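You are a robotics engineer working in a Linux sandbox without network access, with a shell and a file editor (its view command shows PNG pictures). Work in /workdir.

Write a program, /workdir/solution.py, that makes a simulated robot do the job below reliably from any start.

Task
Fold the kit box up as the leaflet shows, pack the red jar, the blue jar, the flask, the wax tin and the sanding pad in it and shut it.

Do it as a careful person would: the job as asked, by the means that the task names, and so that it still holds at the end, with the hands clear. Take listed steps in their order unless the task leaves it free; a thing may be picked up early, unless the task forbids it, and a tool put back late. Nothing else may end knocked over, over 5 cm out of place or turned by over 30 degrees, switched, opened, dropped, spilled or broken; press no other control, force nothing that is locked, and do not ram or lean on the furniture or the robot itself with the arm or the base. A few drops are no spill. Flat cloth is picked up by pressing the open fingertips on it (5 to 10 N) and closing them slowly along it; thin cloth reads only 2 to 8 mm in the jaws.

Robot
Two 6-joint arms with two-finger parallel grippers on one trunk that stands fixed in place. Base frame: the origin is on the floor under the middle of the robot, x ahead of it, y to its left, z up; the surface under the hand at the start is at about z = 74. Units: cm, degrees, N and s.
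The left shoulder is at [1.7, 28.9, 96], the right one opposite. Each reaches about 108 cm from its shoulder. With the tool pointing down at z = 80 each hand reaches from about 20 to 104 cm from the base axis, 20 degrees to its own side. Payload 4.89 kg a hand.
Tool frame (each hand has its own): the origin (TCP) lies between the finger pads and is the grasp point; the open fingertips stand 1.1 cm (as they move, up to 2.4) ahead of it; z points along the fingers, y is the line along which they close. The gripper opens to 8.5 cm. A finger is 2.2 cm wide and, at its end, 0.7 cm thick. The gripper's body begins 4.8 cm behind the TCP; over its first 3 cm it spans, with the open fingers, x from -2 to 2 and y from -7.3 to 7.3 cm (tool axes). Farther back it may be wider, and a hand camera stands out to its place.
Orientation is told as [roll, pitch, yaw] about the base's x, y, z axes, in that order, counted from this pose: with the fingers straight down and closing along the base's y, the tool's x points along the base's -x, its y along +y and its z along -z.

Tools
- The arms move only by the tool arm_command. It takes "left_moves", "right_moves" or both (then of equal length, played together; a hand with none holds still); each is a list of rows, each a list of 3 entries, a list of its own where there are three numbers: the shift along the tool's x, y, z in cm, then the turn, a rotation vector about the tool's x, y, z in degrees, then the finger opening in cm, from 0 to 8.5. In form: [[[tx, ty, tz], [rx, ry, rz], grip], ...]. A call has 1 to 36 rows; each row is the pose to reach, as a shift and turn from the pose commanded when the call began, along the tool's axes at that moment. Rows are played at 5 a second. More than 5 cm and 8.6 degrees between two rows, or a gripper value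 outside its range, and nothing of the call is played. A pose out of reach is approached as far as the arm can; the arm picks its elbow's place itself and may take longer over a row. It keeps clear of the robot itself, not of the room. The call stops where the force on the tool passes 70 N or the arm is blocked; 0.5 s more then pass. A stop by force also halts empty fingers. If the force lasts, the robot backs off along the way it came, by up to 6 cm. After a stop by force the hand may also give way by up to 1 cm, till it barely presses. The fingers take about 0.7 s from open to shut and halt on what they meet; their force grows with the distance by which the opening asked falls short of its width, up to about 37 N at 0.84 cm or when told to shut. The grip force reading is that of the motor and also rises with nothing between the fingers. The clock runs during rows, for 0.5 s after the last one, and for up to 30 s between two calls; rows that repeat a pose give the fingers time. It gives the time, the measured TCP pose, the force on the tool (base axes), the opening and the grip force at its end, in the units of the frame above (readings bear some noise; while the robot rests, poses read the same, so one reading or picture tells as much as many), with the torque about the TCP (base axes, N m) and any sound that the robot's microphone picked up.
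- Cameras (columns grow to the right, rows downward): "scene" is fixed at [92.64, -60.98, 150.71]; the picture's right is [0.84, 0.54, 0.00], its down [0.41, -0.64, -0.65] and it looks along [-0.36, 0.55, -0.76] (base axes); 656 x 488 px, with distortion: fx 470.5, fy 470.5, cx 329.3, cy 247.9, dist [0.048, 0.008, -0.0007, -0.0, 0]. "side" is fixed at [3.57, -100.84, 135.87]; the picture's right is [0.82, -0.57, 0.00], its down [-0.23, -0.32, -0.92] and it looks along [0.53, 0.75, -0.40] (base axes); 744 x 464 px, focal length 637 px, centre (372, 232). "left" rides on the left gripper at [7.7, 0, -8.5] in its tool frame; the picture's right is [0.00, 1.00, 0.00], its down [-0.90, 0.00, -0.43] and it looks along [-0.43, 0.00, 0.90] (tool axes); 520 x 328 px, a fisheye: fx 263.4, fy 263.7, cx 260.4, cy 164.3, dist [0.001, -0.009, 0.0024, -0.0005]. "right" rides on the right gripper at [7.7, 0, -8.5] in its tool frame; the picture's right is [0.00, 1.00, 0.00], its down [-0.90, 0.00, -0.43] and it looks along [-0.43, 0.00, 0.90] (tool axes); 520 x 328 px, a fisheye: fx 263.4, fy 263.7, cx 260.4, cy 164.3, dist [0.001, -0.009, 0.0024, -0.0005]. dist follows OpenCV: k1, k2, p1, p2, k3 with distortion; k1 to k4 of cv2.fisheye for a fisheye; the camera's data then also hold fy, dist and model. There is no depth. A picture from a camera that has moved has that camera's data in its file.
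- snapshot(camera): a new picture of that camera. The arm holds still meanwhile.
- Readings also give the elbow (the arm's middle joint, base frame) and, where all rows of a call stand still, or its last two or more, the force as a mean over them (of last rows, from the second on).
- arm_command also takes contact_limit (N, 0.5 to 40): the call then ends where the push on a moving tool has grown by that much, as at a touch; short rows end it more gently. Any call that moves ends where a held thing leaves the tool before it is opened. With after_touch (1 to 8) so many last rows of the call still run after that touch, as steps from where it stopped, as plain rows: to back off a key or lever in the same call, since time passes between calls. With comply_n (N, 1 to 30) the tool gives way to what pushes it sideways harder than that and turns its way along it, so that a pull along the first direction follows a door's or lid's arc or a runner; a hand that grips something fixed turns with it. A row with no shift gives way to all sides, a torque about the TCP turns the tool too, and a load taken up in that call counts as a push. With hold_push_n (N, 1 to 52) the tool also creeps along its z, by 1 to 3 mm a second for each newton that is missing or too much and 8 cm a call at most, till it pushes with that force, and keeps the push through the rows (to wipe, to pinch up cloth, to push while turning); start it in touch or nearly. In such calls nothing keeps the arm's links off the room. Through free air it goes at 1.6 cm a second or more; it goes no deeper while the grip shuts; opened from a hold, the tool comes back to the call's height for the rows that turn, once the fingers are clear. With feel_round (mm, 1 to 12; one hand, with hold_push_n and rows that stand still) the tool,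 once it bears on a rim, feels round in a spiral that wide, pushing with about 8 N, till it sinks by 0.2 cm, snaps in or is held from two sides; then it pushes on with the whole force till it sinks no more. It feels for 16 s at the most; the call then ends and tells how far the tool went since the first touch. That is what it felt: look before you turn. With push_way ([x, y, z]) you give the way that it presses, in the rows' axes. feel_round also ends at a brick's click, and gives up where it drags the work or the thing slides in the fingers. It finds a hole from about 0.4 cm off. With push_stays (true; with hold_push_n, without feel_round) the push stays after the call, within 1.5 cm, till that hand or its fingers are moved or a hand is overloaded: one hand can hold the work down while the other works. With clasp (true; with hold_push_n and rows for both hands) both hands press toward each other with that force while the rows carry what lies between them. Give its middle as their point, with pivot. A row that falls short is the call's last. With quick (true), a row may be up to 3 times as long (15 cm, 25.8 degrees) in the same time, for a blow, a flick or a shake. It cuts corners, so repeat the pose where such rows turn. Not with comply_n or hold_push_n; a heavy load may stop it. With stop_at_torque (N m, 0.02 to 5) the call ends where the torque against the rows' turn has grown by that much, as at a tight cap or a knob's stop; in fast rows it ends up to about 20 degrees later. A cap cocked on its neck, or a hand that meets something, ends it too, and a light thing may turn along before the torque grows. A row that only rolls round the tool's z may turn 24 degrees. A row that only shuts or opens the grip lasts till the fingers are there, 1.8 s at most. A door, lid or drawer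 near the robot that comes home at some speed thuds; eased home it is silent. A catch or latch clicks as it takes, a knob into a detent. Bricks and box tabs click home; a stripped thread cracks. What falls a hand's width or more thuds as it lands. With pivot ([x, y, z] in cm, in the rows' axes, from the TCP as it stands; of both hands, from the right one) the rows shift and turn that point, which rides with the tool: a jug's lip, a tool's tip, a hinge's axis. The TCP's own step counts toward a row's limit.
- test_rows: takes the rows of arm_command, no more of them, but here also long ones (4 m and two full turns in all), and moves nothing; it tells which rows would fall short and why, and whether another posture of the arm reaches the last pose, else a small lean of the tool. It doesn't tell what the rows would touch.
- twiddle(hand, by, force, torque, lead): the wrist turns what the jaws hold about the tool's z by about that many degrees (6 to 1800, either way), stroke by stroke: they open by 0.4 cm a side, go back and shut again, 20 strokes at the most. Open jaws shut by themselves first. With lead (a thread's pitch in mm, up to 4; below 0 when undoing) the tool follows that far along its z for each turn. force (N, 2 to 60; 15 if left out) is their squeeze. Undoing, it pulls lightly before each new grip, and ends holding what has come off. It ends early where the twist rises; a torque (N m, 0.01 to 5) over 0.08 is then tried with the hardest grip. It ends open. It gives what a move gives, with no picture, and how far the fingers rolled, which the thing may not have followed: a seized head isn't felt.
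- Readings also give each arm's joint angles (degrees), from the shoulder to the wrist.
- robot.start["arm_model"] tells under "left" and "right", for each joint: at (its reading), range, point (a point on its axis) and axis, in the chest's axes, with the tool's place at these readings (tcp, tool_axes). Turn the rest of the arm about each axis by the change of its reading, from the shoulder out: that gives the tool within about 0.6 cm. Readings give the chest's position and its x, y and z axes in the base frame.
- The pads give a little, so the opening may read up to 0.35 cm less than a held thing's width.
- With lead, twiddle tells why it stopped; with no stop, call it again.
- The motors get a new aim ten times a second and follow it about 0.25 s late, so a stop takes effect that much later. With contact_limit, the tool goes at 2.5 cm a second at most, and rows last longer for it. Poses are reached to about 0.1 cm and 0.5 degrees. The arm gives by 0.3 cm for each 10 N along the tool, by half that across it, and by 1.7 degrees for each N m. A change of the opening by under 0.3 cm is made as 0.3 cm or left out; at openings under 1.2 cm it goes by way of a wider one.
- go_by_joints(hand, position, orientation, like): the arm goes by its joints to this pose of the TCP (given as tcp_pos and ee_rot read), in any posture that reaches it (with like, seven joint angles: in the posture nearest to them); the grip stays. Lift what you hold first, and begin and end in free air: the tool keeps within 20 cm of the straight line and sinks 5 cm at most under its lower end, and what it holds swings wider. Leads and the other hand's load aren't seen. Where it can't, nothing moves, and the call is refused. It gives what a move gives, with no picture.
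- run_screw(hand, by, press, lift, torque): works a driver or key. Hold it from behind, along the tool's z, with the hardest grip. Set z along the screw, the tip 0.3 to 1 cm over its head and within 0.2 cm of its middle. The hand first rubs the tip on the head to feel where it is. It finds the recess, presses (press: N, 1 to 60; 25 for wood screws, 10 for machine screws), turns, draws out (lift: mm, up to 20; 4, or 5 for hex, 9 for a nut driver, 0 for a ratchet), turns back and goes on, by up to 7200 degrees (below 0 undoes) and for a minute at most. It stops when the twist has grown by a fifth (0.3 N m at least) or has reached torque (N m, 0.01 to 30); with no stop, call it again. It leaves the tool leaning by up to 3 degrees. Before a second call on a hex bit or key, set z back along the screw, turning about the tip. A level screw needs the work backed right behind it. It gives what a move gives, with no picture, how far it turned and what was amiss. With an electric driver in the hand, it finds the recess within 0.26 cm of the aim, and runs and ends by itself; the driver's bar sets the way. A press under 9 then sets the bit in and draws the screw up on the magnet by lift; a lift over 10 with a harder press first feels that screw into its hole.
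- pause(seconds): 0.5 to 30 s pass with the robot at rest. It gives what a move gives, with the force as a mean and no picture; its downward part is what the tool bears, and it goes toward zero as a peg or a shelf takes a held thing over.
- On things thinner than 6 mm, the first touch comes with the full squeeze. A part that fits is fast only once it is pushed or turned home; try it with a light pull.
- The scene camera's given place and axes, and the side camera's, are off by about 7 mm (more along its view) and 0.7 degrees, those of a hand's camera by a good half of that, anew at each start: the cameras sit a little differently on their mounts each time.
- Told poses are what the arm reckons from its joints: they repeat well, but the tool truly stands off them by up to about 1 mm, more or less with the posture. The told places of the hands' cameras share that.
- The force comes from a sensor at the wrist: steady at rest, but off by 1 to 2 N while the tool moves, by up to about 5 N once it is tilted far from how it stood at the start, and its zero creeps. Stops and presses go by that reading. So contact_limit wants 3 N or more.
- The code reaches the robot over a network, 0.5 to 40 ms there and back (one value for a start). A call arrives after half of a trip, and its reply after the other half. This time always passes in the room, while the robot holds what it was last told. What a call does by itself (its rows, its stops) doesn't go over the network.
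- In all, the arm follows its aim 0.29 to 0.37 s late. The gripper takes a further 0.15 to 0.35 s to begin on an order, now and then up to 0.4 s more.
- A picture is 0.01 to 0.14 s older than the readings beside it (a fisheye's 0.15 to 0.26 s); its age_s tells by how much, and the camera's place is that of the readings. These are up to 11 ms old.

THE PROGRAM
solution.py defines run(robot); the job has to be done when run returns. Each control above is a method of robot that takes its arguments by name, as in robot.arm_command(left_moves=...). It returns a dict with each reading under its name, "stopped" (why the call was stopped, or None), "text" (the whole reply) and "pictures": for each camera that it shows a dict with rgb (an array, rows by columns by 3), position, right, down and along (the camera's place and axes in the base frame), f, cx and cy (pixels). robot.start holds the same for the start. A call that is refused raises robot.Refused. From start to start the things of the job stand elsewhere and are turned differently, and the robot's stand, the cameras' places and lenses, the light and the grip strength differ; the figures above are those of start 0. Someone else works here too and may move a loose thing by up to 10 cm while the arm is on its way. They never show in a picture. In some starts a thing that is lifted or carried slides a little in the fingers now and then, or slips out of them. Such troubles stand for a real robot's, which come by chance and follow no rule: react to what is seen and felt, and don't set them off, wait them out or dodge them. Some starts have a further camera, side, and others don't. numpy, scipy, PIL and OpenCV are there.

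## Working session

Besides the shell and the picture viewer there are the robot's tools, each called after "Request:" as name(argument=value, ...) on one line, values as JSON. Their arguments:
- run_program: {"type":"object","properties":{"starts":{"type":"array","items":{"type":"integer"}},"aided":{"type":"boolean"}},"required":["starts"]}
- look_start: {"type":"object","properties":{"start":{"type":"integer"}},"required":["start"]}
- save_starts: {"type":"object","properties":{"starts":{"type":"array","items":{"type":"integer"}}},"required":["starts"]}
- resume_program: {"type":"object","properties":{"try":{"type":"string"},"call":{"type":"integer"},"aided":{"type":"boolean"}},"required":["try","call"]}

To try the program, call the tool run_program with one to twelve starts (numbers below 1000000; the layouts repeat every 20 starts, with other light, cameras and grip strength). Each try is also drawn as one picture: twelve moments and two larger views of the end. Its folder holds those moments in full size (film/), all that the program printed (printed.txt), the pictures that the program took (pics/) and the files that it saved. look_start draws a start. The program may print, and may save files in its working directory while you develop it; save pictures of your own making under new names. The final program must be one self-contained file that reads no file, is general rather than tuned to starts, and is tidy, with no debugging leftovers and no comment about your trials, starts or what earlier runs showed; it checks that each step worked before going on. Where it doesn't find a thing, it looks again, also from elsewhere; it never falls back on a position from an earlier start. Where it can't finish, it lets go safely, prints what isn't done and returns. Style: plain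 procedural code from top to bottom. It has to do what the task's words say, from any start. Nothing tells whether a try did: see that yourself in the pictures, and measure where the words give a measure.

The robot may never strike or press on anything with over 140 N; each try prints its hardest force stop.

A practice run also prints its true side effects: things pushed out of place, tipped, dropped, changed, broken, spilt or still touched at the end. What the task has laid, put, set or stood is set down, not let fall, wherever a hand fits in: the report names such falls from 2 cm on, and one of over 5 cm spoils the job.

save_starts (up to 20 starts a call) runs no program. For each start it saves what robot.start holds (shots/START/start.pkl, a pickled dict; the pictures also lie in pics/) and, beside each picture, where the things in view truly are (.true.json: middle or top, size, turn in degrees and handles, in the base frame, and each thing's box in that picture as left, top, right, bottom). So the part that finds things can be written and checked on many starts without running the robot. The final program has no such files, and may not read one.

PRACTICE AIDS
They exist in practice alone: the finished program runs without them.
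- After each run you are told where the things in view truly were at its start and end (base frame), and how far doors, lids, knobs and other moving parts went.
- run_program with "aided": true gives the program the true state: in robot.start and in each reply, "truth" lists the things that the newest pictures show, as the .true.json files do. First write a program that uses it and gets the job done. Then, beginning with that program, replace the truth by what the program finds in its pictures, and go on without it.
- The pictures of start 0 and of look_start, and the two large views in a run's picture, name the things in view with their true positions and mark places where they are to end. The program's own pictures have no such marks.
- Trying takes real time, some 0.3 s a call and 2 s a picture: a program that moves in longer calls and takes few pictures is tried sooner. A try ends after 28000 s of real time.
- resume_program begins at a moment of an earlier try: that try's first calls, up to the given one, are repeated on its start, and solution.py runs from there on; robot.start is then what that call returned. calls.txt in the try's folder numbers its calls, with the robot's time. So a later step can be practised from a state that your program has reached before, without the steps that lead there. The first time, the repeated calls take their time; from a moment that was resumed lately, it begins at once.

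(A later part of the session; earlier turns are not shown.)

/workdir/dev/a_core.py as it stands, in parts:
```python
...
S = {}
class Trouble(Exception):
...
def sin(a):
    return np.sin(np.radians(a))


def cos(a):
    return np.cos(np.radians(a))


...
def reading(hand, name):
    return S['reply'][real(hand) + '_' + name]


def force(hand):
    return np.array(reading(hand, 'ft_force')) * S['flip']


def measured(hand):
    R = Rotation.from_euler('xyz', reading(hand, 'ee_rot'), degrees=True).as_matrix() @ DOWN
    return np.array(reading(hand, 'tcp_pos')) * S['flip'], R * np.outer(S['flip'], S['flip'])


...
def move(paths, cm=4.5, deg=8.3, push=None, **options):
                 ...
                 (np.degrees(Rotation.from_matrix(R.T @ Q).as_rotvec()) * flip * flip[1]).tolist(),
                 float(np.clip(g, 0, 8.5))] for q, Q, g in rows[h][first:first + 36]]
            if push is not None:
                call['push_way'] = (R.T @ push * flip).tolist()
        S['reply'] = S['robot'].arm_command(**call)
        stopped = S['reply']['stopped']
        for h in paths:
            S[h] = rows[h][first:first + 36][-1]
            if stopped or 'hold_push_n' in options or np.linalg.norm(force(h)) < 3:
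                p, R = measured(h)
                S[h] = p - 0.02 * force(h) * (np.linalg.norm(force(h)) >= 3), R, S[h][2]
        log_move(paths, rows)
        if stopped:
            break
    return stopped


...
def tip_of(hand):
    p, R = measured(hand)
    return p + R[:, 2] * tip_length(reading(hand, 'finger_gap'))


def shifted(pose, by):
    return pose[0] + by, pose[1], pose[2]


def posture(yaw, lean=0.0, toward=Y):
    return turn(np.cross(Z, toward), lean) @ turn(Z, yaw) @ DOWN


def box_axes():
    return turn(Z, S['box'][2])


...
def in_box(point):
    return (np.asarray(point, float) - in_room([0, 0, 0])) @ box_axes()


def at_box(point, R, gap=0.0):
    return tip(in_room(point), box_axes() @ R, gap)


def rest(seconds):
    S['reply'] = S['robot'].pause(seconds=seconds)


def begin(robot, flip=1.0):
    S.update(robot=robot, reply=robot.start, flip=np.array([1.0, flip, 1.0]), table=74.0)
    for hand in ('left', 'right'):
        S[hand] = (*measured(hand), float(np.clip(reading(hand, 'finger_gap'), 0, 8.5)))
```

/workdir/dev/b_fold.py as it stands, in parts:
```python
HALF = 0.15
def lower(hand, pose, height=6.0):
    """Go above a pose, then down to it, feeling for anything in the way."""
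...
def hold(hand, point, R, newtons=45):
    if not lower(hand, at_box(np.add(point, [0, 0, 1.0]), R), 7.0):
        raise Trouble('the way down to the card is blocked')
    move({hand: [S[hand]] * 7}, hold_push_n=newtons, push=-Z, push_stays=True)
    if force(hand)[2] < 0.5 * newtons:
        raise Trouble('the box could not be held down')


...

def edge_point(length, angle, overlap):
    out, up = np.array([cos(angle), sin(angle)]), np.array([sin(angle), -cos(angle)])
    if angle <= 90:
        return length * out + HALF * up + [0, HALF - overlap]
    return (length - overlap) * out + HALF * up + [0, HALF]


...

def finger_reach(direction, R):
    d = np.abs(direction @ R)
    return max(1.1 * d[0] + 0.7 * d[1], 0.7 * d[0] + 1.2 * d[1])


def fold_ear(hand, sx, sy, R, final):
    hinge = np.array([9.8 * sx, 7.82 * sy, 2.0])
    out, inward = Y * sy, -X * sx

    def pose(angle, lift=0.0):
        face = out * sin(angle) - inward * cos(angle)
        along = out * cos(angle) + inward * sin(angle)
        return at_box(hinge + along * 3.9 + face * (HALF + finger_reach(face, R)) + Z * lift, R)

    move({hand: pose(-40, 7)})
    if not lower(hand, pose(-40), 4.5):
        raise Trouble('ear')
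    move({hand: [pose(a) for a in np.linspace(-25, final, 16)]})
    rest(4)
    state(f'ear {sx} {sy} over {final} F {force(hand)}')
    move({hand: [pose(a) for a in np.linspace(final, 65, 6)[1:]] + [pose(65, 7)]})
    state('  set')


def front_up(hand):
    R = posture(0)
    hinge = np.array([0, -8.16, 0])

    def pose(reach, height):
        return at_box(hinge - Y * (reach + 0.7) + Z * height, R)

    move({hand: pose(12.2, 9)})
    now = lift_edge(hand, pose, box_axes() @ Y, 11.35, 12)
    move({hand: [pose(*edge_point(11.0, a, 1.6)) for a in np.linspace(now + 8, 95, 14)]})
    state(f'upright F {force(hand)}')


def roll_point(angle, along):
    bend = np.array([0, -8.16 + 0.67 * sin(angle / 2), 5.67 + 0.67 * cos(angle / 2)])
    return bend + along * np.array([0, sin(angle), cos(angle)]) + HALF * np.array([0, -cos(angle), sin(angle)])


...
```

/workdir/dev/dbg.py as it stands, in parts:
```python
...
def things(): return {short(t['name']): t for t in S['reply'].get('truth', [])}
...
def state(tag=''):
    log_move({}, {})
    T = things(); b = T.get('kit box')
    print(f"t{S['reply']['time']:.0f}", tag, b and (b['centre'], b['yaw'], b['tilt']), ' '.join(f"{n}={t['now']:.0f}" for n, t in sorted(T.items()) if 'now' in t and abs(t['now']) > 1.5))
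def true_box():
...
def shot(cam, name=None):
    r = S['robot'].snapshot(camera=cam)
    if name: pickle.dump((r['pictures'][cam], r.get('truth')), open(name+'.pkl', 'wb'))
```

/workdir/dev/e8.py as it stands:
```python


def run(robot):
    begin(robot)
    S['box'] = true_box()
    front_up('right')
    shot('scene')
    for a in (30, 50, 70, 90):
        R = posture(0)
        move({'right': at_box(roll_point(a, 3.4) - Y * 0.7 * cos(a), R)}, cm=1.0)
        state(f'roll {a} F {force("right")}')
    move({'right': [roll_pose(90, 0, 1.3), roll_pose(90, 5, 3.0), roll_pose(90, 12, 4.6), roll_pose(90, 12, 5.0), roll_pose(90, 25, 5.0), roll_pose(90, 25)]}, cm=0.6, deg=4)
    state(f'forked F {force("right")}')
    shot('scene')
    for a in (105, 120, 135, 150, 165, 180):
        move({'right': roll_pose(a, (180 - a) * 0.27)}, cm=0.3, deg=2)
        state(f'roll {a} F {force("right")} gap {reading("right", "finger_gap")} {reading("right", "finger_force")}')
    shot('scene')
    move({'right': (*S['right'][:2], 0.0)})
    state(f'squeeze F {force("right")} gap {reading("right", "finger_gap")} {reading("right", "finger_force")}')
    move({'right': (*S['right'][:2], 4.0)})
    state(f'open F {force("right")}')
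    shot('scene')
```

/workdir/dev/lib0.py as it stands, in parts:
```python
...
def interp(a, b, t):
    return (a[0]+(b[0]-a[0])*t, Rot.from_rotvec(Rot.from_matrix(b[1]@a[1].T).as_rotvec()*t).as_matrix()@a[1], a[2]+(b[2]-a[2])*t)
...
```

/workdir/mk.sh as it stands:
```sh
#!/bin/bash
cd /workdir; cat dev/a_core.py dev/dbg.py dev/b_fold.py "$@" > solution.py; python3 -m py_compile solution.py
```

Request:
resume_program(try="013_start15", call=60, aided=true)

```text
start 15: the program crashed; ended at 192 s after 18 calls; force stops 0; side effects: kitbox is still touched; picture: runs/014_start15/film.png
truly, at the start (base frame, cm): kit box middle [56.6, 5.5, 74.1], turned 8.0 degrees; red jar middle [78.9, -11.1, 75.5], turned -65.0 degrees; kit box inside top [56.6, 5.7, 74.3], turned 8.0 degrees; blue jar middle [43.4, -20.9, 75.5], turned 48.0 degrees; flask middle [54.0, -33.6, 75.1], turned -57.0 degrees; wax tin middle [74.2, 36.6, 75.0], turned 115.0 degrees; sanding pad middle [54.6, 47.4, 75.1], turned -166.0 degrees; kit box inner wall middle [59.0, -11.4, 74.1], turned to -0.0 degrees (shut 90.0, open 0.0); kit box wall top middle [58.6, -8.4, 74.1], turned to -0.0 degrees (shut 90.0, open 0.0); kit box lid middle [53.6, 26.6, 74.1], turned to 0.0 degrees (shut 90.0, open 0.0); kit box left front ear middle [45.9, -6.9, 74.1], turned to -0.0 degrees (shut 90.0, open 0.0); kit box back wall middle [55.1, 16.3, 74.1], turned to -0.0 degrees (shut 90.0, open 0.0); kit box front wall middle [58.2, -5.3, 74.1], turned to -0.0 degrees (shut 90.0, open 0.0); kit box left lid wing middle [42.3, 25.3, 74.1], turned to 0.0 degrees (shut 90.0, open 0.0); kit box left back ear middle [42.8, 14.4, 74.1], turned to 0.0 degrees (shut 90.0, open 0.0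); kit box lid flap middle [52.2, 36.5, 74.1], turned to 0.0 degrees (shut 90.0, open 0.0)
truly, at the end (base frame, cm): kit box middle [57.4, 5.5, 74.1], turned 6.0 degrees; red jar middle [78.9, -11.1, 75.5], turned -65.0 degrees; kit box inside top [57.3, 5.6, 74.3], turned 6.0 degrees; blue jar middle [43.4, -20.9, 75.5], turned 48.0 degrees; flask middle [54.0, -33.6, 75.1], turned -57.0 degrees; wax tin middle [74.2, 36.6, 75.0], turned 115.0 degrees; sanding pad middle [54.6, 47.4, 75.1], turned -166.0 degrees; kit box back wall middle [56.1, 16.3, 74.2], turned to 0.0 degrees (shut 90.0, open 0.0); kit box left back ear middle [48.8, 12.2, 77.7], turned to 94.1 degrees (shut 90.0, open 0.0); kit box right back ear middle [64.0, 14.4, 77.6], turned to 84.6 degrees (shut 90.0, open 0.0); kit box inner wall middle [59.2, -11.5, 74.2], turned to -0.5 degrees (shut 90.0, open 0.0); kit box wall top middle [58.9, -8.5, 74.2], turned to -0.4 degrees (shut 90.0, open 0.0); kit box right side middle [67.7, 6.6, 76.8], turned to 74.2 degrees (shut 90.0, open 0.0); kit box left side middle [46.9, 4.3, 76.8], turned to 71.9 degrees (shut 90.0, open 0.0); kit box front wall middle [58.6, -5.4, 74.2], turned to 0.5 degrees (shut 90.0, open 0.0); kit box right front ear middle [65.8, -1.6, 77.6], turned to 87.1 degrees (shut 90.0, open 0.0)
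truly, parts that move: kit box inner wall turns from 90 (shut) to 0 (open) degrees: -0 at the start, -0.5 to 1.1 on the way, -0.5 at the end; kit box wall top turns from 90 (shut) to 0 (open) degrees: -0 at the start, -0.4 to 1 on the way, -0.4 at the end; kit box lid turns from 90 (shut) to 0 (open) degrees: 0 at the start, 0 to 0 on the way, -0 at the end; kit box left front ear turns from 90 (shut) to 0 (open) degrees: -0 at the start, -0 to 149.4 on the way, 86.2 at the end; kit box back wall turns from 90 (shut) to 0 (open) degrees: -0 at the start, -0 to -0 on the way, 0 at the end; kit box front wall turns from 90 (shut) to 0 (open) degrees: -0 at the start, -0 to 0.5 on the way, 0.5 at the end; kit box left lid wing turns from 90 (shut) to 0 (open) degrees: 0 at the start, 0 to 0 on the way, 0 at the end; kit box left back ear turns from 90 (shut) to 0 (open) degrees: 0 at the start, 0 to 94.2 on the way, 94.1 at the end
   t159 r tip [ -0.05 -17.85   6.18] err [-0.14  0.89 -0.01] F [-0.1 -0.6  0.4] g 0.0 
t159 stroke 0 reach 8.99 F 0.6 ([57.3, 5.4, 74.1], 6.0, 0) Lbe=94 Lfe=86 Lside=72 Rbe=85 Rside=74
t161   set ([57.3, 5.4, 74.1], 6.0, 0) Lbe=94 Lside=72 Rbe=85 Rfe=87 Rside=74
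   t167 r tip [  0.02 -14.82   6.22] err [-0.39  3.83 -0.  ] F [ 0.2 -0.6  0.8] g 0.0 
t167 stroke 1 reach 5.96 F 0.6 ([57.3, 5.4, 74.1], 6.0, 0) Lbe=94 Lfe=86 Rbe=85 Rfe=87 Rside=74
t169   set ([57.3, 5.4, 74.1], 6.0, 0) Lbe=94 Lside=72 Rbe=85 Rfe=87 Rside=74
   t175 r tip [ -0.03 -18.11   6.2 ] err [-0.09  0.67  0.02] F [ 0.4 -0.3  0.4] g 0.0 
t175 stroke 2 reach 9.24 F 0.3 ([57.3, 5.4, 74.1], 6.0, 0) Lbe=94 Lfe=86 Lside=72 Rbe=85 Rside=74
t176   set ([57.3, 5.4, 74.1], 6.0, 0) Lbe=94 Lside=72 Rbe=85 Rfe=87 Rside=74
   t182 r tip [ -0.04 -15.63   6.24] err [-0.35  3.06  0.05] F [ 0.6 -0.4  0.4] g 0.0 
t182 stroke 3 reach 6.78 F 0.5 ([57.3, 5.4, 74.1], 6.0, 0) Lbe=94 Lfe=86 Lside=72 Rbe=85 Rside=74
t184   set ([57.3, 5.4, 74.1], 6.0, 0) Lbe=94 Lside=72 Rbe=85 Rfe=87 Rside=74
   t190 r tip [ -0.02 -18.07   6.25] err [-0.12  0.7   0.06] F [ 0.9 -0.4  0.4] g 0.0 
t190 stroke 4 reach 9.20 F 0.5 ([57.4, 5.5, 74.1], 6.0, 0) Lbe=94 Lfe=86 Lside=72 Rbe=85 Rside=74
t192   set ([57.4, 5.5, 74.1], 6.0, 0) Lbe=94 Lside=72 Rbe=85 Rfe=87 Rside=74
Traceback (most recent call last):
  File "solution.py", line 297, in run
    front_up('right')
    ~~~~~~~~^^^^^^^^^
  File "solution.py", line 276, in front_up
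    now = lift_edge(hand, pose, box_axes() @ Y, 11.35, 12)
  File "solution.py", line 227, in lift_edge
    raise Trouble('a panel would not lift')
<run_path>.Trouble: a panel would not lift
```

```bash
cd /workdir; cat > dev/e9.py <<'E'


def run(robot):
    begin(robot)
    S['box'] = true_box()
    hand='right'
    for R, off in ((posture(0), 0.7), (posture(90), 1.1)):
        def pose(reach, height): return at_box([0, -8.16 - reach - off, height], R)
        move({hand: pose(12.2, 3)})
        for z in (0.3, 0.1, 0.0, -0.1, -0.2):
            move({hand: pose(12.2, z)}, cm=1.0)
            print('down', z, in_box(tip_of(hand)), force(hand), reading(hand,'ee_rot'))
        for r in (11.6, 11.4, 11.3, 11.2, 11.1, 11.0, 10.9, 10.8, 10.6):
            move({hand: pose(r, -0.05)})
            print('in', r, in_box(tip_of(hand)), force(hand), reading(hand,'ee_rot'), things()['kit box']['centre'], reading(hand,'finger_gap'))
        move({hand: pose(11.0, 3)})
E
./mk.sh dev/e9.py
```

```text
(no output)
```

Request:
resume_program(try="013_start15", call=60, aided=true)

```text
start 15: the program ran to its end; ended at 181 s after 32 calls; force stops 0; side effects: kitbox is still touched; picture: runs/015_start15/film.png
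truly, at the start (base frame, cm): kit box middle [56.6, 5.5, 74.1], turned 8.0 degrees; red jar middle [78.9, -11.1, 75.5], turned -65.0 degrees; kit box inside top [56.6, 5.7, 74.3], turned 8.0 degrees; blue jar middle [43.4, -20.9, 75.5], turned 48.0 degrees; flask middle [54.0, -33.6, 75.1], turned -57.0 degrees; wax tin middle [74.2, 36.6, 75.0], turned 115.0 degrees; sanding pad middle [54.6, 47.4, 75.1], turned -166.0 degrees; kit box inner wall middle [59.0, -11.4, 74.1], turned to -0.0 degrees (shut 90.0, open 0.0); kit box wall top middle [58.6, -8.4, 74.1], turned to -0.0 degrees (shut 90.0, open 0.0); kit box lid middle [53.6, 26.6, 74.1], turned to 0.0 degrees (shut 90.0, open 0.0); kit box left front ear middle [45.9, -6.9, 74.1], turned to -0.0 degrees (shut 90.0, open 0.0); kit box back wall middle [55.1, 16.3, 74.1], turned to -0.0 degrees (shut 90.0, open 0.0); kit box front wall middle [58.2, -5.3, 74.1], turned to -0.0 degrees (shut 90.0, open 0.0); kit box left lid wing middle [42.3, 25.3, 74.1], turned to 0.0 degrees (shut 90.0, open 0.0); kit box left back ear middle [42.8, 14.4, 74.1], turned to 0.0 degrees (shut 90.0, open 0.0); kit box lid flap middle [52.2, 36.5, 74.1], turned to 0.0 degrees (shut 90.0, open 0.0)
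truly, at the end (base frame, cm): kit box middle [57.3, 5.5, 74.1], turned 6.0 degrees; red jar middle [78.9, -11.1, 75.5], turned -65.0 degrees; kit box inside top [57.3, 5.7, 74.3], turned 6.0 degrees; blue jar middle [43.4, -20.9, 75.5], turned 48.0 degrees; flask middle [54.0, -33.6, 75.1], turned -57.0 degrees; wax tin middle [74.2, 36.6, 75.0], turned 115.0 degrees; sanding pad middle [54.6, 47.4, 75.1], turned -166.0 degrees; kit box inner wall middle [59.2, -11.2, 76.2], turned to 4.8 degrees (shut 90.0, open 0.0); kit box back wall middle [56.1, 16.4, 74.1], turned to 0.0 degrees (shut 90.0, open 0.0); kit box wall top middle [58.9, -8.3, 75.2], turned to 5.5 degrees (shut 90.0, open 0.0); kit box left back ear middle [48.8, 12.2, 77.7], turned to 94.1 degrees (shut 90.0, open 0.0); kit box right back ear middle [64.0, 14.4, 77.6], turned to 84.6 degrees (shut 90.0, open 0.0); kit box front wall middle [58.6, -5.3, 74.6], turned to 9.8 degrees (shut 90.0, open 0.0); kit box right side middle [67.7, 6.7, 76.8], turned to 74.2 degrees (shut 90.0, open 0.0); kit box left side middle [46.9, 4.3, 76.8], turned to 71.9 degrees (shut 90.0, open 0.0); kit box left front ear middle [50.6, -3.3, 77.7], turned to 86.2 degrees (shut 90.0, open 0.0)
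truly, parts that move: kit box inner wall turns from 90 (shut) to 0 (open) degrees: -0 at the start, -0 to 4.8 on the way, 4.8 at the end; kit box wall top turns from 90 (shut) to 0 (open) degrees: -0 at the start, -0 to 5.5 on the way, 5.5 at the end; kit box lid turns from 90 (shut) to 0 (open) degrees: 0 at the start, 0 to 0 on the way, 0 at the end; kit box left front ear turns from 90 (shut) to 0 (open) degrees: -0 at the start, -0 to 86.2 on the way, 86.2 at the end; kit box back wall turns from 90 (shut) to 0 (open) degrees: -0 at the start, -0 to -0 on the way, 0 at the end; kit box front wall turns from 90 (shut) to 0 (open) degrees: -0 at the start, -0 to 9.8 on the way, 9.8 at the end; kit box left lid wing turns from 90 (shut) to 0 (open) degrees: 0 at the start, 0 to 0 on the way, 0 at the end; kit box left back ear turns from 90 (shut) to 0 (open) degrees: 0 at the start, 0 to 94.1 on the way, 94.1 at the end
down 0.3 [ -0.02 -21.04   0.27] [ 0.9 -0.4  1.5] [-0.1, 0.0, 6.1]
down 0.1 [ -0.01 -21.08   0.11] [ 1.3 -0.2  1.4] [0.0, -0.1, 6.7]
down 0.0 [ -0.   -21.06  -0.01] [ 0.9 -0.9  2.3] [-0.2, 0.4, 6.1]
down -0.1 [ -0.04 -21.04  -0.01] [ 0.8 -0.1  1.5] [0.0, -0.2, 6.1]
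down -0.2 [ -0.03 -21.04  -0.01] [-2.5  0.9  6.9] [0.0, -0.1, 6.6]
in 11.6 [  0.06 -20.56  -0.01] [ 0.  -2.   3.5] [-0.1, -0.1, 6.6] [57.3, 5.4, 74.1] 0.0
in 11.4 [  0.07 -20.36   0.  ] [ 0.3 -2.4  4.4] [-0.1, -0.1, 6.6] [57.3, 5.4, 74.1] 0.0
in 11.3 [  0.09 -20.3   -0.02] [-0.5 -3.2  4.8] [-0.1, -0.1, 6.6] [57.3, 5.4, 74.1] 0.0
in 11.2 [  0.09 -20.27  -0.02] [ 0.5 -6.2  4.6] [-0.3, -0.1, 6.6] [57.3, 5.4, 74.1] 0.0
in 11.1 [  0.09 -20.26  -0.02] [ 0.5 -7.3  4.9] [-0.3, -0.1, 6.6] [57.3, 5.4, 74.1] 0.0
in 11.0 [  0.08 -20.2    0.  ] [ 1.8 -9.   4.6] [-0.4, -0.1, 6.6] [57.3, 5.4, 74.1] 0.0
in 10.9 [  0.07 -20.18   0.  ] [  3.1 -11.5   4.8] [-0.6, -0.1, 6.6] [57.3, 5.4, 74.1] 0.0
in 10.8 [  0.07 -20.18  -0.02] [  0.5 -13.1   5. ] [-0.7, -0.1, 6.6] [57.3, 5.4, 74.1] 0.0
in 10.6 [  0.09 -20.11   0.  ] [  2.9 -17.    5. ] [-0.9, -0.1, 6.6] [57.3, 5.4, 74.1] 0.0
down 0.3 [ -0.04 -21.41   0.34] [ 1.  -0.4  0.4] [0.1, 0.0, 96.6]
down 0.1 [ -0.01 -21.49   0.08] [0.5 0.4 1. ] [0.1, 0.0, 96.1]
down 0.0 [  0.03 -21.45   0.03] [0.7 0.1 0.4] [0.1, 0.0, 96.1]
down -0.1 [  0.02 -21.44   0.01] [ 0.7 -0.2  3.8] [-0.1, 0.0, 96.6]
down -0.2 [  0.02 -21.44   0.01] [ 0.8 -0.3  4. ] [-0.1, 0.0, 96.6]
in 11.6 [ -0.04 -20.93   0.  ] [-0.3 -1.7  3.4] [0.0, 0.0, 96.6] [57.3, 5.4, 74.1] 0.0
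in 11.4 [ -0.04 -20.74   0.02] [ 0.9 -3.9  2.7] [0.0, 0.1, 96.6] [57.3, 5.4, 74.1] 0.0
in 11.3 [ -0.04 -20.73   0.02] [ 0.8 -5.1  3. ] [0.0, 0.2, 96.6] [57.3, 5.4, 74.1] 0.0
in 11.2 [ -0.04 -20.74   0.03] [ 1.9 -7.2  2.9] [0.0, 0.4, 96.5] [57.3, 5.4, 74.1] 0.0
in 11.1 [ -0.04 -20.73   0.03] [  0.6 -10.9   3.3] [0.1, 0.6, 96.5] [57.3, 5.4, 74.1] 0.0
in 11.0 [ -0.04 -20.72   0.03] [  1.8 -13.5   3.3] [0.1, 0.7, 96.5] [57.3, 5.4, 74.1] 0.0
in 10.9 [ -0.01 -20.72   0.02] [  2.9 -16.5   3. ] [0.0, 0.9, 96.4] [57.3, 5.4, 74.1] 0.0
in 10.8 [ -0.01 -20.7    0.02] [  1.6 -20.1   3.5] [0.1, 1.1, 96.5] [57.3, 5.5, 74.1] 0.0
in 10.6 [ -0.01 -20.68   0.02] [  2.9 -22.9   3.2] [0.1, 1.2, 96.4] [57.3, 5.5, 74.1] 0.0
```

```bash
cd /workdir
python3 - <<'E'
s=open('dev/a_core.py').read()
s=s.replace("""            if stopped or 'hold_push_n' in options or np.linalg.norm(force(h)) < 3:
                p, R = measured(h)
                S[h] = p - 0.02 * force(h) * (np.linalg.norm(force(h)) >= 3), R, S[h][2]
""","""            p, R = measured(h)
            astray = np.linalg.norm(p - S[h][0]) > 0.13 or np.linalg.norm(R - S[h][1]) > 0.025
            free = np.linalg.norm(force(h)) < 3
            if stopped or 'hold_push_n' in options or (free and astray):
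                S[h] = p - (0 if free else 0.03) * force(h), R, S[h][2]
""")
open('dev/a_core.py','w').write(s)
s=open('dev/b_fold.py').read()
a=s.index('def edge_point'); b=s.index('def finger_reach')
s=s[:a]+'''def edge_point(length, angle, preload=0.0, overlap=1.25):
    out, up = np.array([cos(angle), sin(angle)]), np.array([sin(angle), -cos(angle)])
    if angle > 90:
        return (length - overlap) * out + HALF * up + [0, HALF]
    inward = np.interp(angle, [20, 40, 70], [preload, 0.6 * preload, 0])
    below = np.interp(angle, [0, 40, 70], [0.15, 0.15, overlap])
    return length * out + HALF * up + [-inward, HALF - below]


def catch_edge(hand, pose, way, length, newtons):
    """Set the finger on the table beside a flat panel and push on its edge; gives the edge's reach and the preload."""
    if not lower(hand, pose(length + 0.9, 0.6), 2.5):
        raise Trouble('no room')
    move({hand: pose(length + 0.8, -0.13)}, cm=0.5)
    zero = force(hand) @ way
    reach = length - newtons / 25 + 0.2
    for attempt in range(4):
        move({hand: pose(reach, -0.13)}, cm=0.5)
        push = zero - force(hand) @ way
        state(f'  catch {reach:.2f} push {push:.1f} {force(hand)} z {in_box(tip_of(hand))[2]:.2f}')
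        if push > 0.8 * newtons:
            return reach + push / 25, push / 25
        reach -= (newtons - push) / 25
    raise Trouble('the edge of a panel was not felt')


def fold_flat(hand, hinge, out, length, R, final, newtons=18, seconds=5):
    def pose(reach, height):
        return at_box(np.add(hinge, out * (reach + 1.1) + Z * height), R)

    move({hand: pose(length + 0.9, 9)})
    edge, preload = catch_edge(hand, pose, box_axes() @ -out, length, newtons)
    hinge = hinge + out * (edge - length)
    move({hand: [pose(*edge_point(length, a, preload)) for a in np.linspace(0, 75, 16)[1:]]})
    state(f'at 75 F {force(hand)}')
    move({hand: [pose(*edge_point(length, a)) for a in np.linspace(82, final, 8)]})
    rest(seconds)
    state(f'over {final} F {force(hand)}')
    back = [pose(*edge_point(length, a) + [0.3, 0.2]) for a in np.linspace(final, 0.52 * final, 6)[1:]]
    move({hand: back + [shifted(back[-1], Z * 4)]})
    state('  set')


'''+s[b:]
a=s.index('def front_up'); b=s.index('def roll_point')
s=s[:a]+'''def front_up(hand):
    hinge = np.array([0, -8.16, 0])

    def pose(reach, height, yaw=-90):
        R = posture(yaw)
        return at_box(hinge - Y * (reach + 1.1 * abs(sin(yaw)) + 0.7 * cos(yaw)) + Z * height, R)

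    move({hand: pose(12.2, 9)})
    edge, preload = catch_edge(hand, pose, box_axes() @ Y, 11.35, 14)
    hinge = hinge - Y * (edge - 11.35)
    move({hand: [pose(*edge_point(np.interp(a, [0, 25], [11.35, 11.1]), a, preload, 1.8)) for a in np.linspace(0, 70, 21)[1:]]})
    state(f'at 70 F {force(hand)}')
    move({hand: [pose(*edge_point(11.1, a, 0, 1.8), np.interp(a, [70, 95], [-90, 0])) for a in np.linspace(70, 95, 12)]})
    state(f'upright F {force(hand)}')


'''+s[b:]
open('dev/b_fold.py','w').write(s)
E
./mk.sh dev/e8.py
```

```text
(no output)
```

Request:
resume_program(try="013_start15", call=60, aided=true)

```text
start 15: the program ran to its end; ended at 188 s after 24 calls; force stops 0; side effects: kitbox is still touched; kitbox inner is still touched; picture: runs/016_start15/film.png
truly, at the start (base frame, cm): kit box middle [56.6, 5.5, 74.1], turned 8.0 degrees; red jar middle [78.9, -11.1, 75.5], turned -65.0 degrees; kit box inside top [56.6, 5.7, 74.3], turned 8.0 degrees; blue jar middle [43.4, -20.9, 75.5], turned 48.0 degrees; flask middle [54.0, -33.6, 75.1], turned -57.0 degrees; wax tin middle [74.2, 36.6, 75.0], turned 115.0 degrees; sanding pad middle [54.6, 47.4, 75.1], turned -166.0 degrees; kit box inner wall middle [59.0, -11.4, 74.1], turned to -0.0 degrees (shut 90.0, open 0.0); kit box wall top middle [58.6, -8.4, 74.1], turned to -0.0 degrees (shut 90.0, open 0.0); kit box lid middle [53.6, 26.6, 74.1], turned to 0.0 degrees (shut 90.0, open 0.0); kit box left front ear middle [45.9, -6.9, 74.1], turned to -0.0 degrees (shut 90.0, open 0.0); kit box back wall middle [55.1, 16.3, 74.1], turned to -0.0 degrees (shut 90.0, open 0.0); kit box front wall middle [58.2, -5.3, 74.1], turned to -0.0 degrees (shut 90.0,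 open 0.0); kit box left lid wing middle [42.3, 25.3, 74.1], turned to 0.0 degrees (shut 90.0, open 0.0); kit box left back ear middle [42.8, 14.4, 74.1], turned to 0.0 degrees (shut 90.0, open 0.0); kit box lid flap middle [52.2, 36.5, 74.1], turned to 0.0 degrees (shut 90.0, open 0.0)
truly, at the end (base frame, cm): kit box middle [57.4, 5.4, 74.1], turned 6.0 degrees; red jar middle [78.9, -11.1, 75.5], turned -65.0 degrees; kit box inside top [57.4, 5.6, 74.3], turned 6.0 degrees; blue jar middle [43.4, -20.9, 75.5], turned 48.0 degrees; flask middle [54.0, -33.6, 75.1], turned -57.0 degrees; wax tin middle [74.2, 36.6, 75.0], turned 115.0 degrees; sanding pad middle [54.6, 47.4, 75.1], turned -166.0 degrees; kit box wall top middle [58.3, -3.2, 79.9], turned to 31.8 degrees (shut 90.0, open 0.0); kit box inner wall middle [58.0, -0.5, 79.4], turned to 82.9 degrees (shut 90.0, open 0.0); kit box front wall middle [58.3, -3.0, 76.9], turned to 83.2 degrees (shut 90.0, open 0.0); kit box back wall middle [56.2, 16.3, 74.1], turned to 0.0 degrees (shut 90.0, open 0.0); kit box left back ear middle [49.7, 12.2, 77.1], turned to 94.1 degrees (shut 90.0, open 0.0); kit box right back ear middle [63.5, 14.2, 77.2], turned to 84.6 degrees (shut 90.0, open 0.0); kit box right front ear middle [65.2, -1.7, 77.2], turned to 88.5 degrees (shut 90.0, open 0.0); kit box left front ear middle [51.4, -2.8, 77.1], turned to 95.9 degrees (shut 90.0, open 0.0); kit box left side middle [47.6, 4.3, 76.9], turned to 86.7 degrees (shut 90.0, open 0.0)
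truly, parts that move: kit box inner wall turns from 90 (shut) to 0 (open) degrees: -0 at the start, -0 to 115.7 on the way, 82.9 at the end; kit box wall top turns from 90 (shut) to 0 (open) degrees: -0 at the start, -0 to 83.1 on the way, 31.8 at the end; kit box lid turns from 90 (shut) to 0 (open) degrees: 0 at the start, 0 to 0 on the way, 0 at the end; kit box left front ear turns from 90 (shut) to 0 (open) degrees: -0 at the start, -0 to 127.7 on the way, 95.9 at the end; kit box back wall turns from 90 (shut) to 0 (open) degrees: -0 at the start, -0 to -0 on the way, 0 at the end; kit box front wall turns from 90 (shut) to 0 (open) degrees: -0 at the start, -0 to 92.2 on the way, 83.2 at the end; kit box left lid wing turns from 90 (shut) to 0 (open) degrees: 0 at the start, 0 to 0 on the way, 0 at the end; kit box left back ear turns from 90 (shut) to 0 (open) degrees: 0 at the start, 0 to 94.1 on the way, 94.1 at the end
t157   catch 10.99 push 13.3 [ -1.4 -13.7   5.8] z -0.02 ([57.3, 5.4, 74.1], 6.0, 0) Lbe=94 Lfe=86 Lside=72 Rbe=85 Rside=74
t162 at 70 F [ 0.9 -3.4  1.9] ([57.3, 5.4, 74.1], 6.0, 0) Lbe=94 Lfe=86 Lside=72 Rbe=85 Rside=74 front=30 inner=14 top=54
t165 upright F [ 1.3 -2.4  1.8] ([57.3, 5.4, 74.1], 6.0, 0) Lbe=94 Lfe=86 Rbe=85 Rfe=87 Rside=74 front=56 inner=10 top=61
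t166 roll 30 F [ 0.4 -1.9  1.6] ([57.3, 5.4, 74.1], 6.0, 0) Lbe=94 Lfe=86 Rbe=85 Rfe=87 Rside=74 front=65 inner=10 top=60
t167 roll 50 F [ 0.  -1.9  3.5] ([57.3, 5.4, 74.1], 6.0, 0) Lbe=94 Lfe=86 Rbe=85 Rfe=87 Rside=74 front=70 inner=10 top=67
t168 roll 70 F [ 0.4 -0.1  8.3] ([57.3, 5.4, 74.1], 6.0, 0) Lbe=94 Lfe=99 Rbe=85 Rfe=97 Rside=75 front=77 inner=13 top=68
t170 roll 90 F [-0.2  3.9 13.9] ([57.3, 5.4, 74.1], 6.0, 0) Lbe=94 Lfe=115 Rbe=85 Rfe=112 Rside=78 front=85 inner=15 top=68
t173 forked F [-0.1 -1.4  4.5] ([57.3, 5.4, 74.1], 6.0, 0) Lbe=94 Lfe=119 Rbe=85 Rfe=115 Rside=82 front=89 inner=10 top=73
t175 roll 105 F [-3.2  3.3 16.4] gap 4.32 9.7 ([57.3, 5.4, 74.1], 6.0, 0) Lbe=94 Lfe=126 Rbe=85 Rfe=121 Rside=84 front=92 inner=13 top=72
   t177 r tip [ 0.12 -6.31  4.9 ] err [0.11 0.07 0.98] F [-1.7 -0.9  6.2] g 4.0 stopped in row 3 (right hand): the held thing left the tool; the comma
t177 roll 120 F [-1.7 -0.9  6.2] gap 4.0 1.5 ([57.4, 5.4, 74.1], 6.0, 0) Lbe=94 Lfe=128 Lside=91 Rbe=85 Rfe=121 front=91 inner=11 top=83
t180 roll 135 F [-5.4  4.7 34.6] gap 3.84 25.9 ([57.4, 5.4, 74.1], 6.0, 0) Lbe=94 Lfe=127 Lside=92 Rbe=85 Rfe=120 front=91 inner=13 top=82
t181 roll 150 F [-8.   9.9 43.7] gap 3.76 40.7 ([57.4, 5.4, 74.1], 6.0, 0) Lbe=94 Lfe=126 Lside=92 Rbe=85 Rfe=120 front=91 inner=16 top=80
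t183 roll 165 F [-10.1  16.3  50.3] gap 3.72 38.9 ([57.4, 5.4, 74.1], 6.0, 0) Lbe=94 Lfe=125 Lside=92 Rbe=85 Rfe=119 front=90 inner=20 top=78
t184 roll 180 F [-11.3  23.   54.4] gap 3.64 36.3 ([57.4, 5.4, 74.1], 6.0, 0) Lbe=94 Lfe=123 Lside=92 Rbe=85 Rfe=118 front=90 inner=30 top=71
t186 squeeze F [-9.3  6.3 54.3] gap 2.84 40.4 ([57.4, 5.4, 74.1], 6.0, 0) Lbe=94 Lfe=103 Lside=92 Rbe=85 Rfe=91 front=86 inner=116 top=5
   t188 r tip [ 0.2  -7.27  5.17] err [0.14 0.47 2.72] F [1.3 0.  2.6] g 4.08 
t188 open F [1.3 0.  2.6] ([57.4, 5.4, 74.1], 6.0, 0) Lbe=94 Lfe=96 Lside=87 Rbe=85 Rfe=88 front=83 inner=83 top=32
```

```bash
cd /workdir
python3 - <<'E'
s=open('dev/b_fold.py').read()
a=s.index('def front_up'); 
s=s[:a]+'''def front_up(hand):
    hinge = np.array([0, -8.16, 0])

    def pose(reach, height, lean=0.0):
        R = posture(-90, lean, -Y)
        return at_box(hinge - Y * reach + Z * height - R[:, 0] * 1.1, R)

    move({hand: pose(12.2, 9)})
    edge, preload = catch_edge(hand, pose, box_axes() @ Y, 11.35, 14)
    move({hand: [pose(*edge_point(edge - np.interp(a, [0, 25], [0, 0.25]), a, preload)) for a in np.linspace(0, 38, 13)[1:]]})
    state(f'at 38 F {force(hand)}')
    move({hand: [pose(7.6, 6.0, 15), pose(6.0, 4.6, 32), pose(4.0, 3.9, 40)]}, cm=0.7, deg=4)
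    state(f'under F {force(hand)}')
    move({hand: [pose(5.0 * cos(a) + HALF, 5.0 * sin(a) + HALF, 40) for a in np.linspace(55, 92, 7)]})
    rest(4)
    state(f'upright F {force(hand)}')
    move({hand: [pose(3.5, 4.2, 40), pose(9, 4.5, 40)]}, cm=1.5)
    state(f'set')


def roll_point(angle, along):
    top = min(angle, 90)
    bend = np.array([0, -8.16 + 0.67 * sin(top), 5.67 + 0.67 * cos(top)])
    return bend + along * np.array([0, sin(angle), cos(angle)]) + HALF * np.array([0, -cos(angle), sin(angle)])


def roll_pose(angle, along=3.2):
    lean = np.interp(angle, [65, 90, 180], [42, 25, 0])
    R = posture(0, lean, -Y)
    inner = roll_point(angle, along)
    gap = (inner[1] + 8.31) / cos(lean)
    return at_box(inner - R[:, 1] * gap / 2, R, gap)


def roll_front(hand):
    first = roll_pose(65)
    back = box_axes() @ -Y
    move({hand: shifted(first, back * 10)})
    move({hand: shifted(first, back * 3)}, cm=0.8)
    state(f'fork near F {force(hand)}')
    move({hand: first}, cm=0.5)
    state(f'forked F {force(hand)}')
    shot('scene')
    for a in (78, 90, 105, 120, 135, 150, 165, 180):
        move({hand: roll_pose(a)}, cm=0.3, deg=2)
        state(f'roll {a} F {force("right")} gap {reading("right", "finger_gap")} {reading("right", "finger_force")}')
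    shot('scene')
    move({'right': (*S['right'][:2], 0.0)})
    state(f'squeeze F {force("right")} gap {reading("right", "finger_gap")} {reading("right", "finger_force")}')
    move({'right': (*S['right'][:2], 4.0)})
    state(f'open F {force("right")}')
    shot('scene')
'''
open('dev/b_fold.py','w').write(s)
E
cat > dev/e6.py <<'E'


def run(robot):
    begin(robot)
    S['box'] = true_box()
    state('start')
    move({'left': at_box([-10, 12, 16], posture(0)), 'right': at_box([0, -8, 16], posture(-90, 28, -Y))})
    hold('right', [0, -3, 0], posture(-90, 28, -Y), 50)
    for sx in (-1, 1):
        S['box'] = true_box()
        fold_flat('left', X * 9.65 * sx + Y * 1.5, X * sx, 5.55, posture(0), 160)
        move({'left': at_box([sx * 10, 10, 10], posture(0))})
        if sx < 0: move({'left': at_box([10, 10, 10], posture(0))})
    for sx in (1, -1):
        S['box'] = true_box()
        fold_ear('left', sx, 1, posture(0), 155)
    state('back ears')
    move({'right': shifted(S['right'], Z * 10)})
    move({'right': at_box([0, -16, 12], posture(0))})
    S['box'] = true_box()
    move({'left': at_box([0, 4.0, 9], posture(0, 28, Y))})
    hold('left', [0, 4.0, 0], posture(0, 28, Y))
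    for sx in (1, -1):
        S['box'] = true_box()
        fold_ear('right', sx, -1, posture(0), 152)
    state('front ears')
    S['box'] = true_box()
    front_up('right')
    S['box'] = true_box()
    roll_front('right')
E
sed -i 's/pose(-40, 7)/pose(-50, 7)/; s/pose(-40), 4.5/pose(-50), 4.5/; s/np.linspace(-25, final, 16)/np.linspace(-35, final, 17)/' dev/b_fold.py
./mk.sh dev/e6.py
```

```text
(no output)
```

Request:
run_program(starts=[15], aided=true)

```text
start 15: the program ran to its end; ended at 183 s after 83 calls; force stops 0; side effects: kitbox is still touched; picture: runs/017_start15/film.png
truly, at the start (base frame, cm): kit box middle [56.6, 5.5, 74.1], turned 8.0 degrees; red jar middle [78.9, -11.1, 75.5], turned -65.0 degrees; kit box inside top [56.6, 5.7, 74.3], turned 8.0 degrees; blue jar middle [43.4, -20.9, 75.5], turned 48.0 degrees; flask middle [54.0, -33.6, 75.1], turned -57.0 degrees; wax tin middle [74.2, 36.6, 75.0], turned 115.0 degrees; sanding pad middle [54.6, 47.4, 75.1], turned -166.0 degrees; kit box inner wall middle [59.0, -11.4, 74.1], turned to -0.0 degrees (shut 90.0, open 0.0); kit box wall top middle [58.6, -8.4, 74.1], turned to -0.0 degrees (shut 90.0, open 0.0); kit box lid middle [53.6, 26.6, 74.1], turned to 0.0 degrees (shut 90.0, open 0.0); kit box left front ear middle [45.9, -6.9, 74.1], turned to -0.0 degrees (shut 90.0, open 0.0); kit box back wall middle [55.1, 16.3, 74.1], turned to -0.0 degrees (shut 90.0, open 0.0); kit box front wall middle [58.2, -5.3, 74.1], turned to -0.0 degrees (shut 90.0, open 0.0); kit box left lid wing middle [42.3, 25.3, 74.1], turned to 0.0 degrees (shut 90.0, open 0.0); kit box left back ear middle [42.8, 14.4, 74.1], turned to 0.0 degrees (shut 90.0, open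 0.0); kit box lid flap middle [52.2, 36.5, 74.1], turned to 0.0 degrees (shut 90.0, open 0.0)
truly, at the end (base frame, cm): kit box middle [57.1, 5.5, 74.1], turned 7.0 degrees; red jar middle [78.9, -11.1, 75.5], turned -65.0 degrees; kit box inside top [57.1, 5.7, 74.3], turned 7.0 degrees; blue jar middle [43.4, -20.9, 75.5], turned 48.0 degrees; flask middle [54.0, -33.6, 75.1], turned -57.0 degrees; wax tin middle [74.2, 36.6, 75.0], turned 115.0 degrees; sanding pad middle [54.6, 47.4, 75.1], turned -166.0 degrees; kit box front wall middle [58.4, -5.3, 74.2], turned to 0.3 degrees (shut 90.0, open 0.0); kit box back wall middle [55.8, 16.4, 74.1], turned to 0.0 degrees (shut 90.0, open 0.0); kit box wall top middle [58.8, -8.4, 74.2], turned to 2.6 degrees (shut 90.0, open 0.0); kit box inner wall middle [59.1, -11.4, 74.3], turned to -1.6 degrees (shut 90.0, open 0.0); kit box right front ear middle [70.7, -3.7, 74.4], turned to 0.0 degrees (shut 90.0, open 0.0); kit box right side middle [69.4, 7.0, 74.4], turned to 5.3 degrees (shut 90.0, open 0.0); kit box left front ear middle [46.1, -6.6, 74.3], turned to 0.0 degrees (shut 90.0, open 0.0); kit box left side middle [44.8, 4.0, 74.3], turned to 2.5 degrees (shut 90.0, open 0.0); kit box right back ear middle [68.1, 17.7, 74.4], turned to 0.0 degrees (shut 90.0, open 0.0)
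truly, parts that move: kit box inner wall turns from 90 (shut) to 0 (open) degrees: -0 at the start, -1.6 to -0 on the way, -1.6 at the end; kit box wall top turns from 90 (shut) to 0 (open) degrees: -0 at the start, -0 to 2.6 on the way, 2.6 at the end; kit box lid turns from 90 (shut) to 0 (open) degrees: 0 at the start, 0 to 0 on the way, -0 at the end; kit box left front ear turns from 90 (shut) to 0 (open) degrees: -0 at the start, -0 to -0 on the way, 0 at the end; kit box back wall turns from 90 (shut) to 0 (open) degrees: -0 at the start, -0 to -0 on the way, 0 at the end; kit box front wall turns from 90 (shut) to 0 (open) degrees: -0 at the start, -0 to 0.3 on the way, 0.3 at the end; kit box left lid wing turns from 90 (shut) to 0 (open) degrees: 0 at the start, 0 to 0 on the way, 0 at the end; kit box left back ear turns from 90 (shut) to 0 (open) degrees: 0 at the start, 0 to 0 on the way, 0 at the end
.0, 5.5, 74.1], 8.0, 0) Lside=2 Rside=5
t57   set ([57.0, 5.5, 74.1], 8.0, 0) Lside=2 Rside=5
t72 ear 1 1 over 155 F [-0.1  0.2  0.1] ([57.0, 5.5, 74.1], 8.0, 0) Lside=2 Rside=5
t74   set ([57.0, 5.5, 74.1], 8.0, 0) Lside=2 Rside=5
t88 ear -1 1 over 155 F [ 0.3 -0.1  0. ] ([57.1, 5.5, 74.1], 8.0, 0) Lside=2 Rside=5
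t90   set ([57.1, 5.5, 74.1], 8.0, 0) Lside=2 Rside=5
t90 back ears ([57.1, 5.5, 74.1], 8.0, 0) Lside=2 Rside=5
   t92 r tip [-0.4  -2.89  8.54] err [-0.39 -0.15 -0.68] F [ 0.2 -1.1  0.8] g 0.0 
t119 ear 1 -1 over 152 F [ 0.6 -0.7  0.1] ([57.0, 5.5, 74.1], 7.0, 0) Lside=2 Rside=5
t122   set ([57.0, 5.5, 74.1], 7.0, 0) Lside=2 Rside=5
t135 ear -1 -1 over 152 F [ 1.  -0.5  0.2] ([57.0, 5.5, 74.1], 7.0, 0) Lside=2 Rside=5
t138   set ([57.0, 5.5, 74.1], 7.0, 0) Lside=2 Rside=5
t138 front ears ([57.0, 5.5, 74.1], 7.0, 0) Lside=2 Rside=5
t146   catch 10.99 push 12.1 [  0.7 -13.9   5.2] z 0.00 ([57.0, 5.5, 74.1], 7.0, 0) Lside=2 Rside=5
t149 at 38 F [ 0.6 -0.2  0.5] ([57.1, 5.5, 74.1], 7.0, 0) Lside=2 Rside=5 inner=-2 top=3
t152 under F [-0.4 -3.1  1.5] ([57.1, 5.5, 74.1], 7.0, 0) Lside=2 Rside=5 inner=-2 top=3
t158 upright F [-0.4 -3.1  0.9] ([57.1, 5.5, 74.1], 7.0, 0) Lside=2 Rside=5 inner=-2 top=3
t161 set ([57.1, 5.5, 74.1], 7.0, 0) Lside=2 Rside=5 inner=-2 top=3
t166 fork near F [-0.5 -2.9  0.3] ([57.1, 5.5, 74.1], 7.0, 0) Lside=2 Rside=5 inner=-2 top=3
t168 forked F [-0.9 -2.9  0.8] ([57.1, 5.5, 74.1], 7.0, 0) Lside=2 Rside=5 inner=-2 top=3
t170 roll 78 F [-1.  -2.3  1.4] gap 4.84 0.0 ([57.1, 5.5, 74.1], 7.0, 0) Lside=2 Rside=5 inner=-2 top=3
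t172 roll 90 F [-0.3 -1.3  0.9] gap 4.52 0.1 ([57.1, 5.5, 74.1], 7.0, 0) Lside=2 Rside=5 inner=-2 top=3
t174 roll 105 F [-0.7 -1.   1.3] gap 4.24 0.0 ([57.1, 5.5, 74.1], 7.0, 0) Lside=2 Rside=5 inner=-2 top=3
t175 roll 120 F [ 0.3 -0.7  0.8] gap 3.84 0.0 ([57.1, 5.5, 74.1], 7.0, 0) Lside=2 Rside=5 inner=-2 top=3
t177 roll 135 F [ 0.  -0.1  1.1] gap 3.44 0.1 ([57.1, 5.5, 74.1], 7.0, 0) Lside=2 Rside=5 inner=-2 top=3
t178 roll 150 F [ 0.2 -0.5  0.7] gap 2.6 0.0 ([57.1, 5.5, 74.1], 7.0, 0) Lside=2 Rside=5 inner=-2 top=3
t179 roll 165 F [ 0.7 -0.1  0.4] gap 1.8 0.0 ([57.1, 5.5, 74.1], 7.0, 0) Lside=2 Rside=5 inner=-2 top=3
t181 roll 180 F [ 0.1 -0.1  0.5] gap 0.92 0.0 ([57.1, 5.5, 74.1], 7.0, 0) Lside=2 Rside=5 inner=-2 top=3
t182 squeeze F [0.  0.3 0.6] gap 0.0 32.0 ([57.1, 5.5, 74.1], 7.0, 0) Lside=2 Rside=5 inner=-2 top=3
t183 open F [ 0.2 -0.2  0.2] ([57.1, 5.5, 74.1], 7.0, 0) Lside=2 Rside=5 inner=-2 top=3
```

```bash
cd /workdir; head -36 runs/017_start15/printed.txt | cut -c1-170
```

```text
t0 start ([56.6, 5.5, 74.1], 8.0, 0) 
t18   catch 5.03 push 12.4 [-12.8  -2.    5.4] z -0.01 ([56.7, 5.5, 74.1], 8.0, 0) 
t19   catch 4.81 push 13.9 [-14.3  -2.2   4.7] z -0.01 ([56.8, 5.5, 74.1], 8.0, 0) 
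t20   catch 4.64 push 14.9 [-15.5  -0.6   5.2] z -0.01 ([57.0, 5.5, 74.1], 8.0, 0) 
t24 at 75 F [-0.2 -0.3 -0.1] ([57.0, 5.5, 74.1], 7.0, 0) Lside=2
t32 over 160 F [ 0.3 -0.8  0.7] ([57.0, 5.5, 74.1], 7.0, 0) Lside=2
t34   set ([57.0, 5.5, 74.1], 7.0, 0) Lside=2
t44   catch 5.03 push 15.2 [15.4  0.2  1.3] z -0.02 ([57.0, 5.5, 74.1], 7.0, 0) Lside=2
t47 at 75 F [ 0.2  0.  -0.2] ([57.0, 5.5, 74.1], 8.0, 0) Lside=2 Rside=5
t55 over 160 F [-0.1 -0.1  0.1] ([57.0, 5.5, 74.1], 8.0, 0) Lside=2 Rside=5
t57   set ([57.0, 5.5, 74.1], 8.0, 0) Lside=2 Rside=5
t72 ear 1 1 over 155 F [-0.1  0.2  0.1] ([57.0, 5.5, 74.1], 8.0, 0) Lside=2 Rside=5
t74   set ([57.0, 5.5, 74.1], 8.0, 0) Lside=2 Rside=5
t88 ear -1 1 over 155 F [ 0.3 -0.1  0. ] ([57.1, 5.5, 74.1], 8.0, 0) Lside=2 Rside=5
t90   set ([57.1, 5.5, 74.1], 8.0, 0) Lside=2 Rside=5
t90 back ears ([57.1, 5.5, 74.1], 8.0, 0) Lside=2 Rside=5
   t92 r tip [-0.4  -2.89  8.54] err [-0.39 -0.15 -0.68] F [ 0.2 -1.1  0.8] g 0.0 
t119 ear 1 -1 over 152 F [ 0.6 -0.7  0.1] ([57.0, 5.5, 74.1], 7.0, 0) Lside=2 Rside=5
t122   set ([57.0, 5.5, 74.1], 7.0, 0) Lside=2 Rside=5
t135 ear -1 -1 over 152 F [ 1.  -0.5  0.2] ([57.0, 5.5, 74.1], 7.0, 0) Lside=2 Rside=5
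t138   set ([57.0, 5.5, 74.1], 7.0, 0) Lside=2 Rside=5
t138 front ears ([57.0, 5.5, 74.1], 7.0, 0) Lside=2 Rside=5
t146   catch 10.99 push 12.1 [  0.7 -13.9   5.2] z 0.00 ([57.0, 5.5, 74.1], 7.0, 0) Lside=2 Rside=5
t149 at 38 F [ 0.6 -0.2  0.5] ([57.1, 5.5, 74.1], 7.0, 0) Lside=2 Rside=5 inner=-2 top=3
t152 under F [-0.4 -3.1  1.5] ([57.1, 5.5, 74.1], 7.0, 0) Lside=2 Rside=5 inner=-2 top=3
t158 upright F [-0.4 -3.1  0.9] ([57.1, 5.5, 74.1], 7.0, 0) Lside=2 Rside=5 inner=-2 top=3
t161 set ([57.1, 5.5, 74.1], 7.0, 0) Lside=2 Rside=5 inner=-2 top=3
t166 fork near F [-0.5 -2.9  0.3] ([57.1, 5.5, 74.1], 7.0, 0) Lside=2 Rside=5 inner=-2 top=3
t168 forked F [-0.9 -2.9  0.8] ([57.1, 5.5, 74.1], 7.0, 0) Lside=2 Rside=5 inner=-2 top=3
t170 roll 78 F [-1.  -2.3  1.4] gap 4.84 0.0 ([57.1, 5.5, 74.1], 7.0, 0) Lside=2 Rside=5 inner=-2 top=3
t172 roll 90 F [-0.3 -1.3  0.9] gap 4.52 0.1 ([57.1, 5.5, 74.1], 7.0, 0) Lside=2 Rside=5 inner=-2 top=3
t174 roll 105 F [-0.7 -1.   1.3] gap 4.24 0.0 ([57.1, 5.5, 74.1], 7.0, 0) Lside=2 Rside=5 inner=-2 top=3
t175 roll 120 F [ 0.3 -0.7  0.8] gap 3.84 0.0 ([57.1, 5.5, 74.1], 7.0, 0) Lside=2 Rside=5 inner=-2 top=3
t177 roll 135 F [ 0.  -0.1  1.1] gap 3.44 0.1 ([57.1, 5.5, 74.1], 7.0, 0) Lside=2 Rside=5 inner=-2 top=3
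t178 roll 150 F [ 0.2 -0.5  0.7] gap 2.6 0.0 ([57.1, 5.5, 74.1], 7.0, 0) Lside=2 Rside=5 inner=-2 top=3
t179 roll 165 F [ 0.7 -0.1  0.4] gap 1.8 0.0 ([57.1, 5.5, 74.1], 7.0, 0) Lside=2 Rside=5 inner=-2 top=3
```

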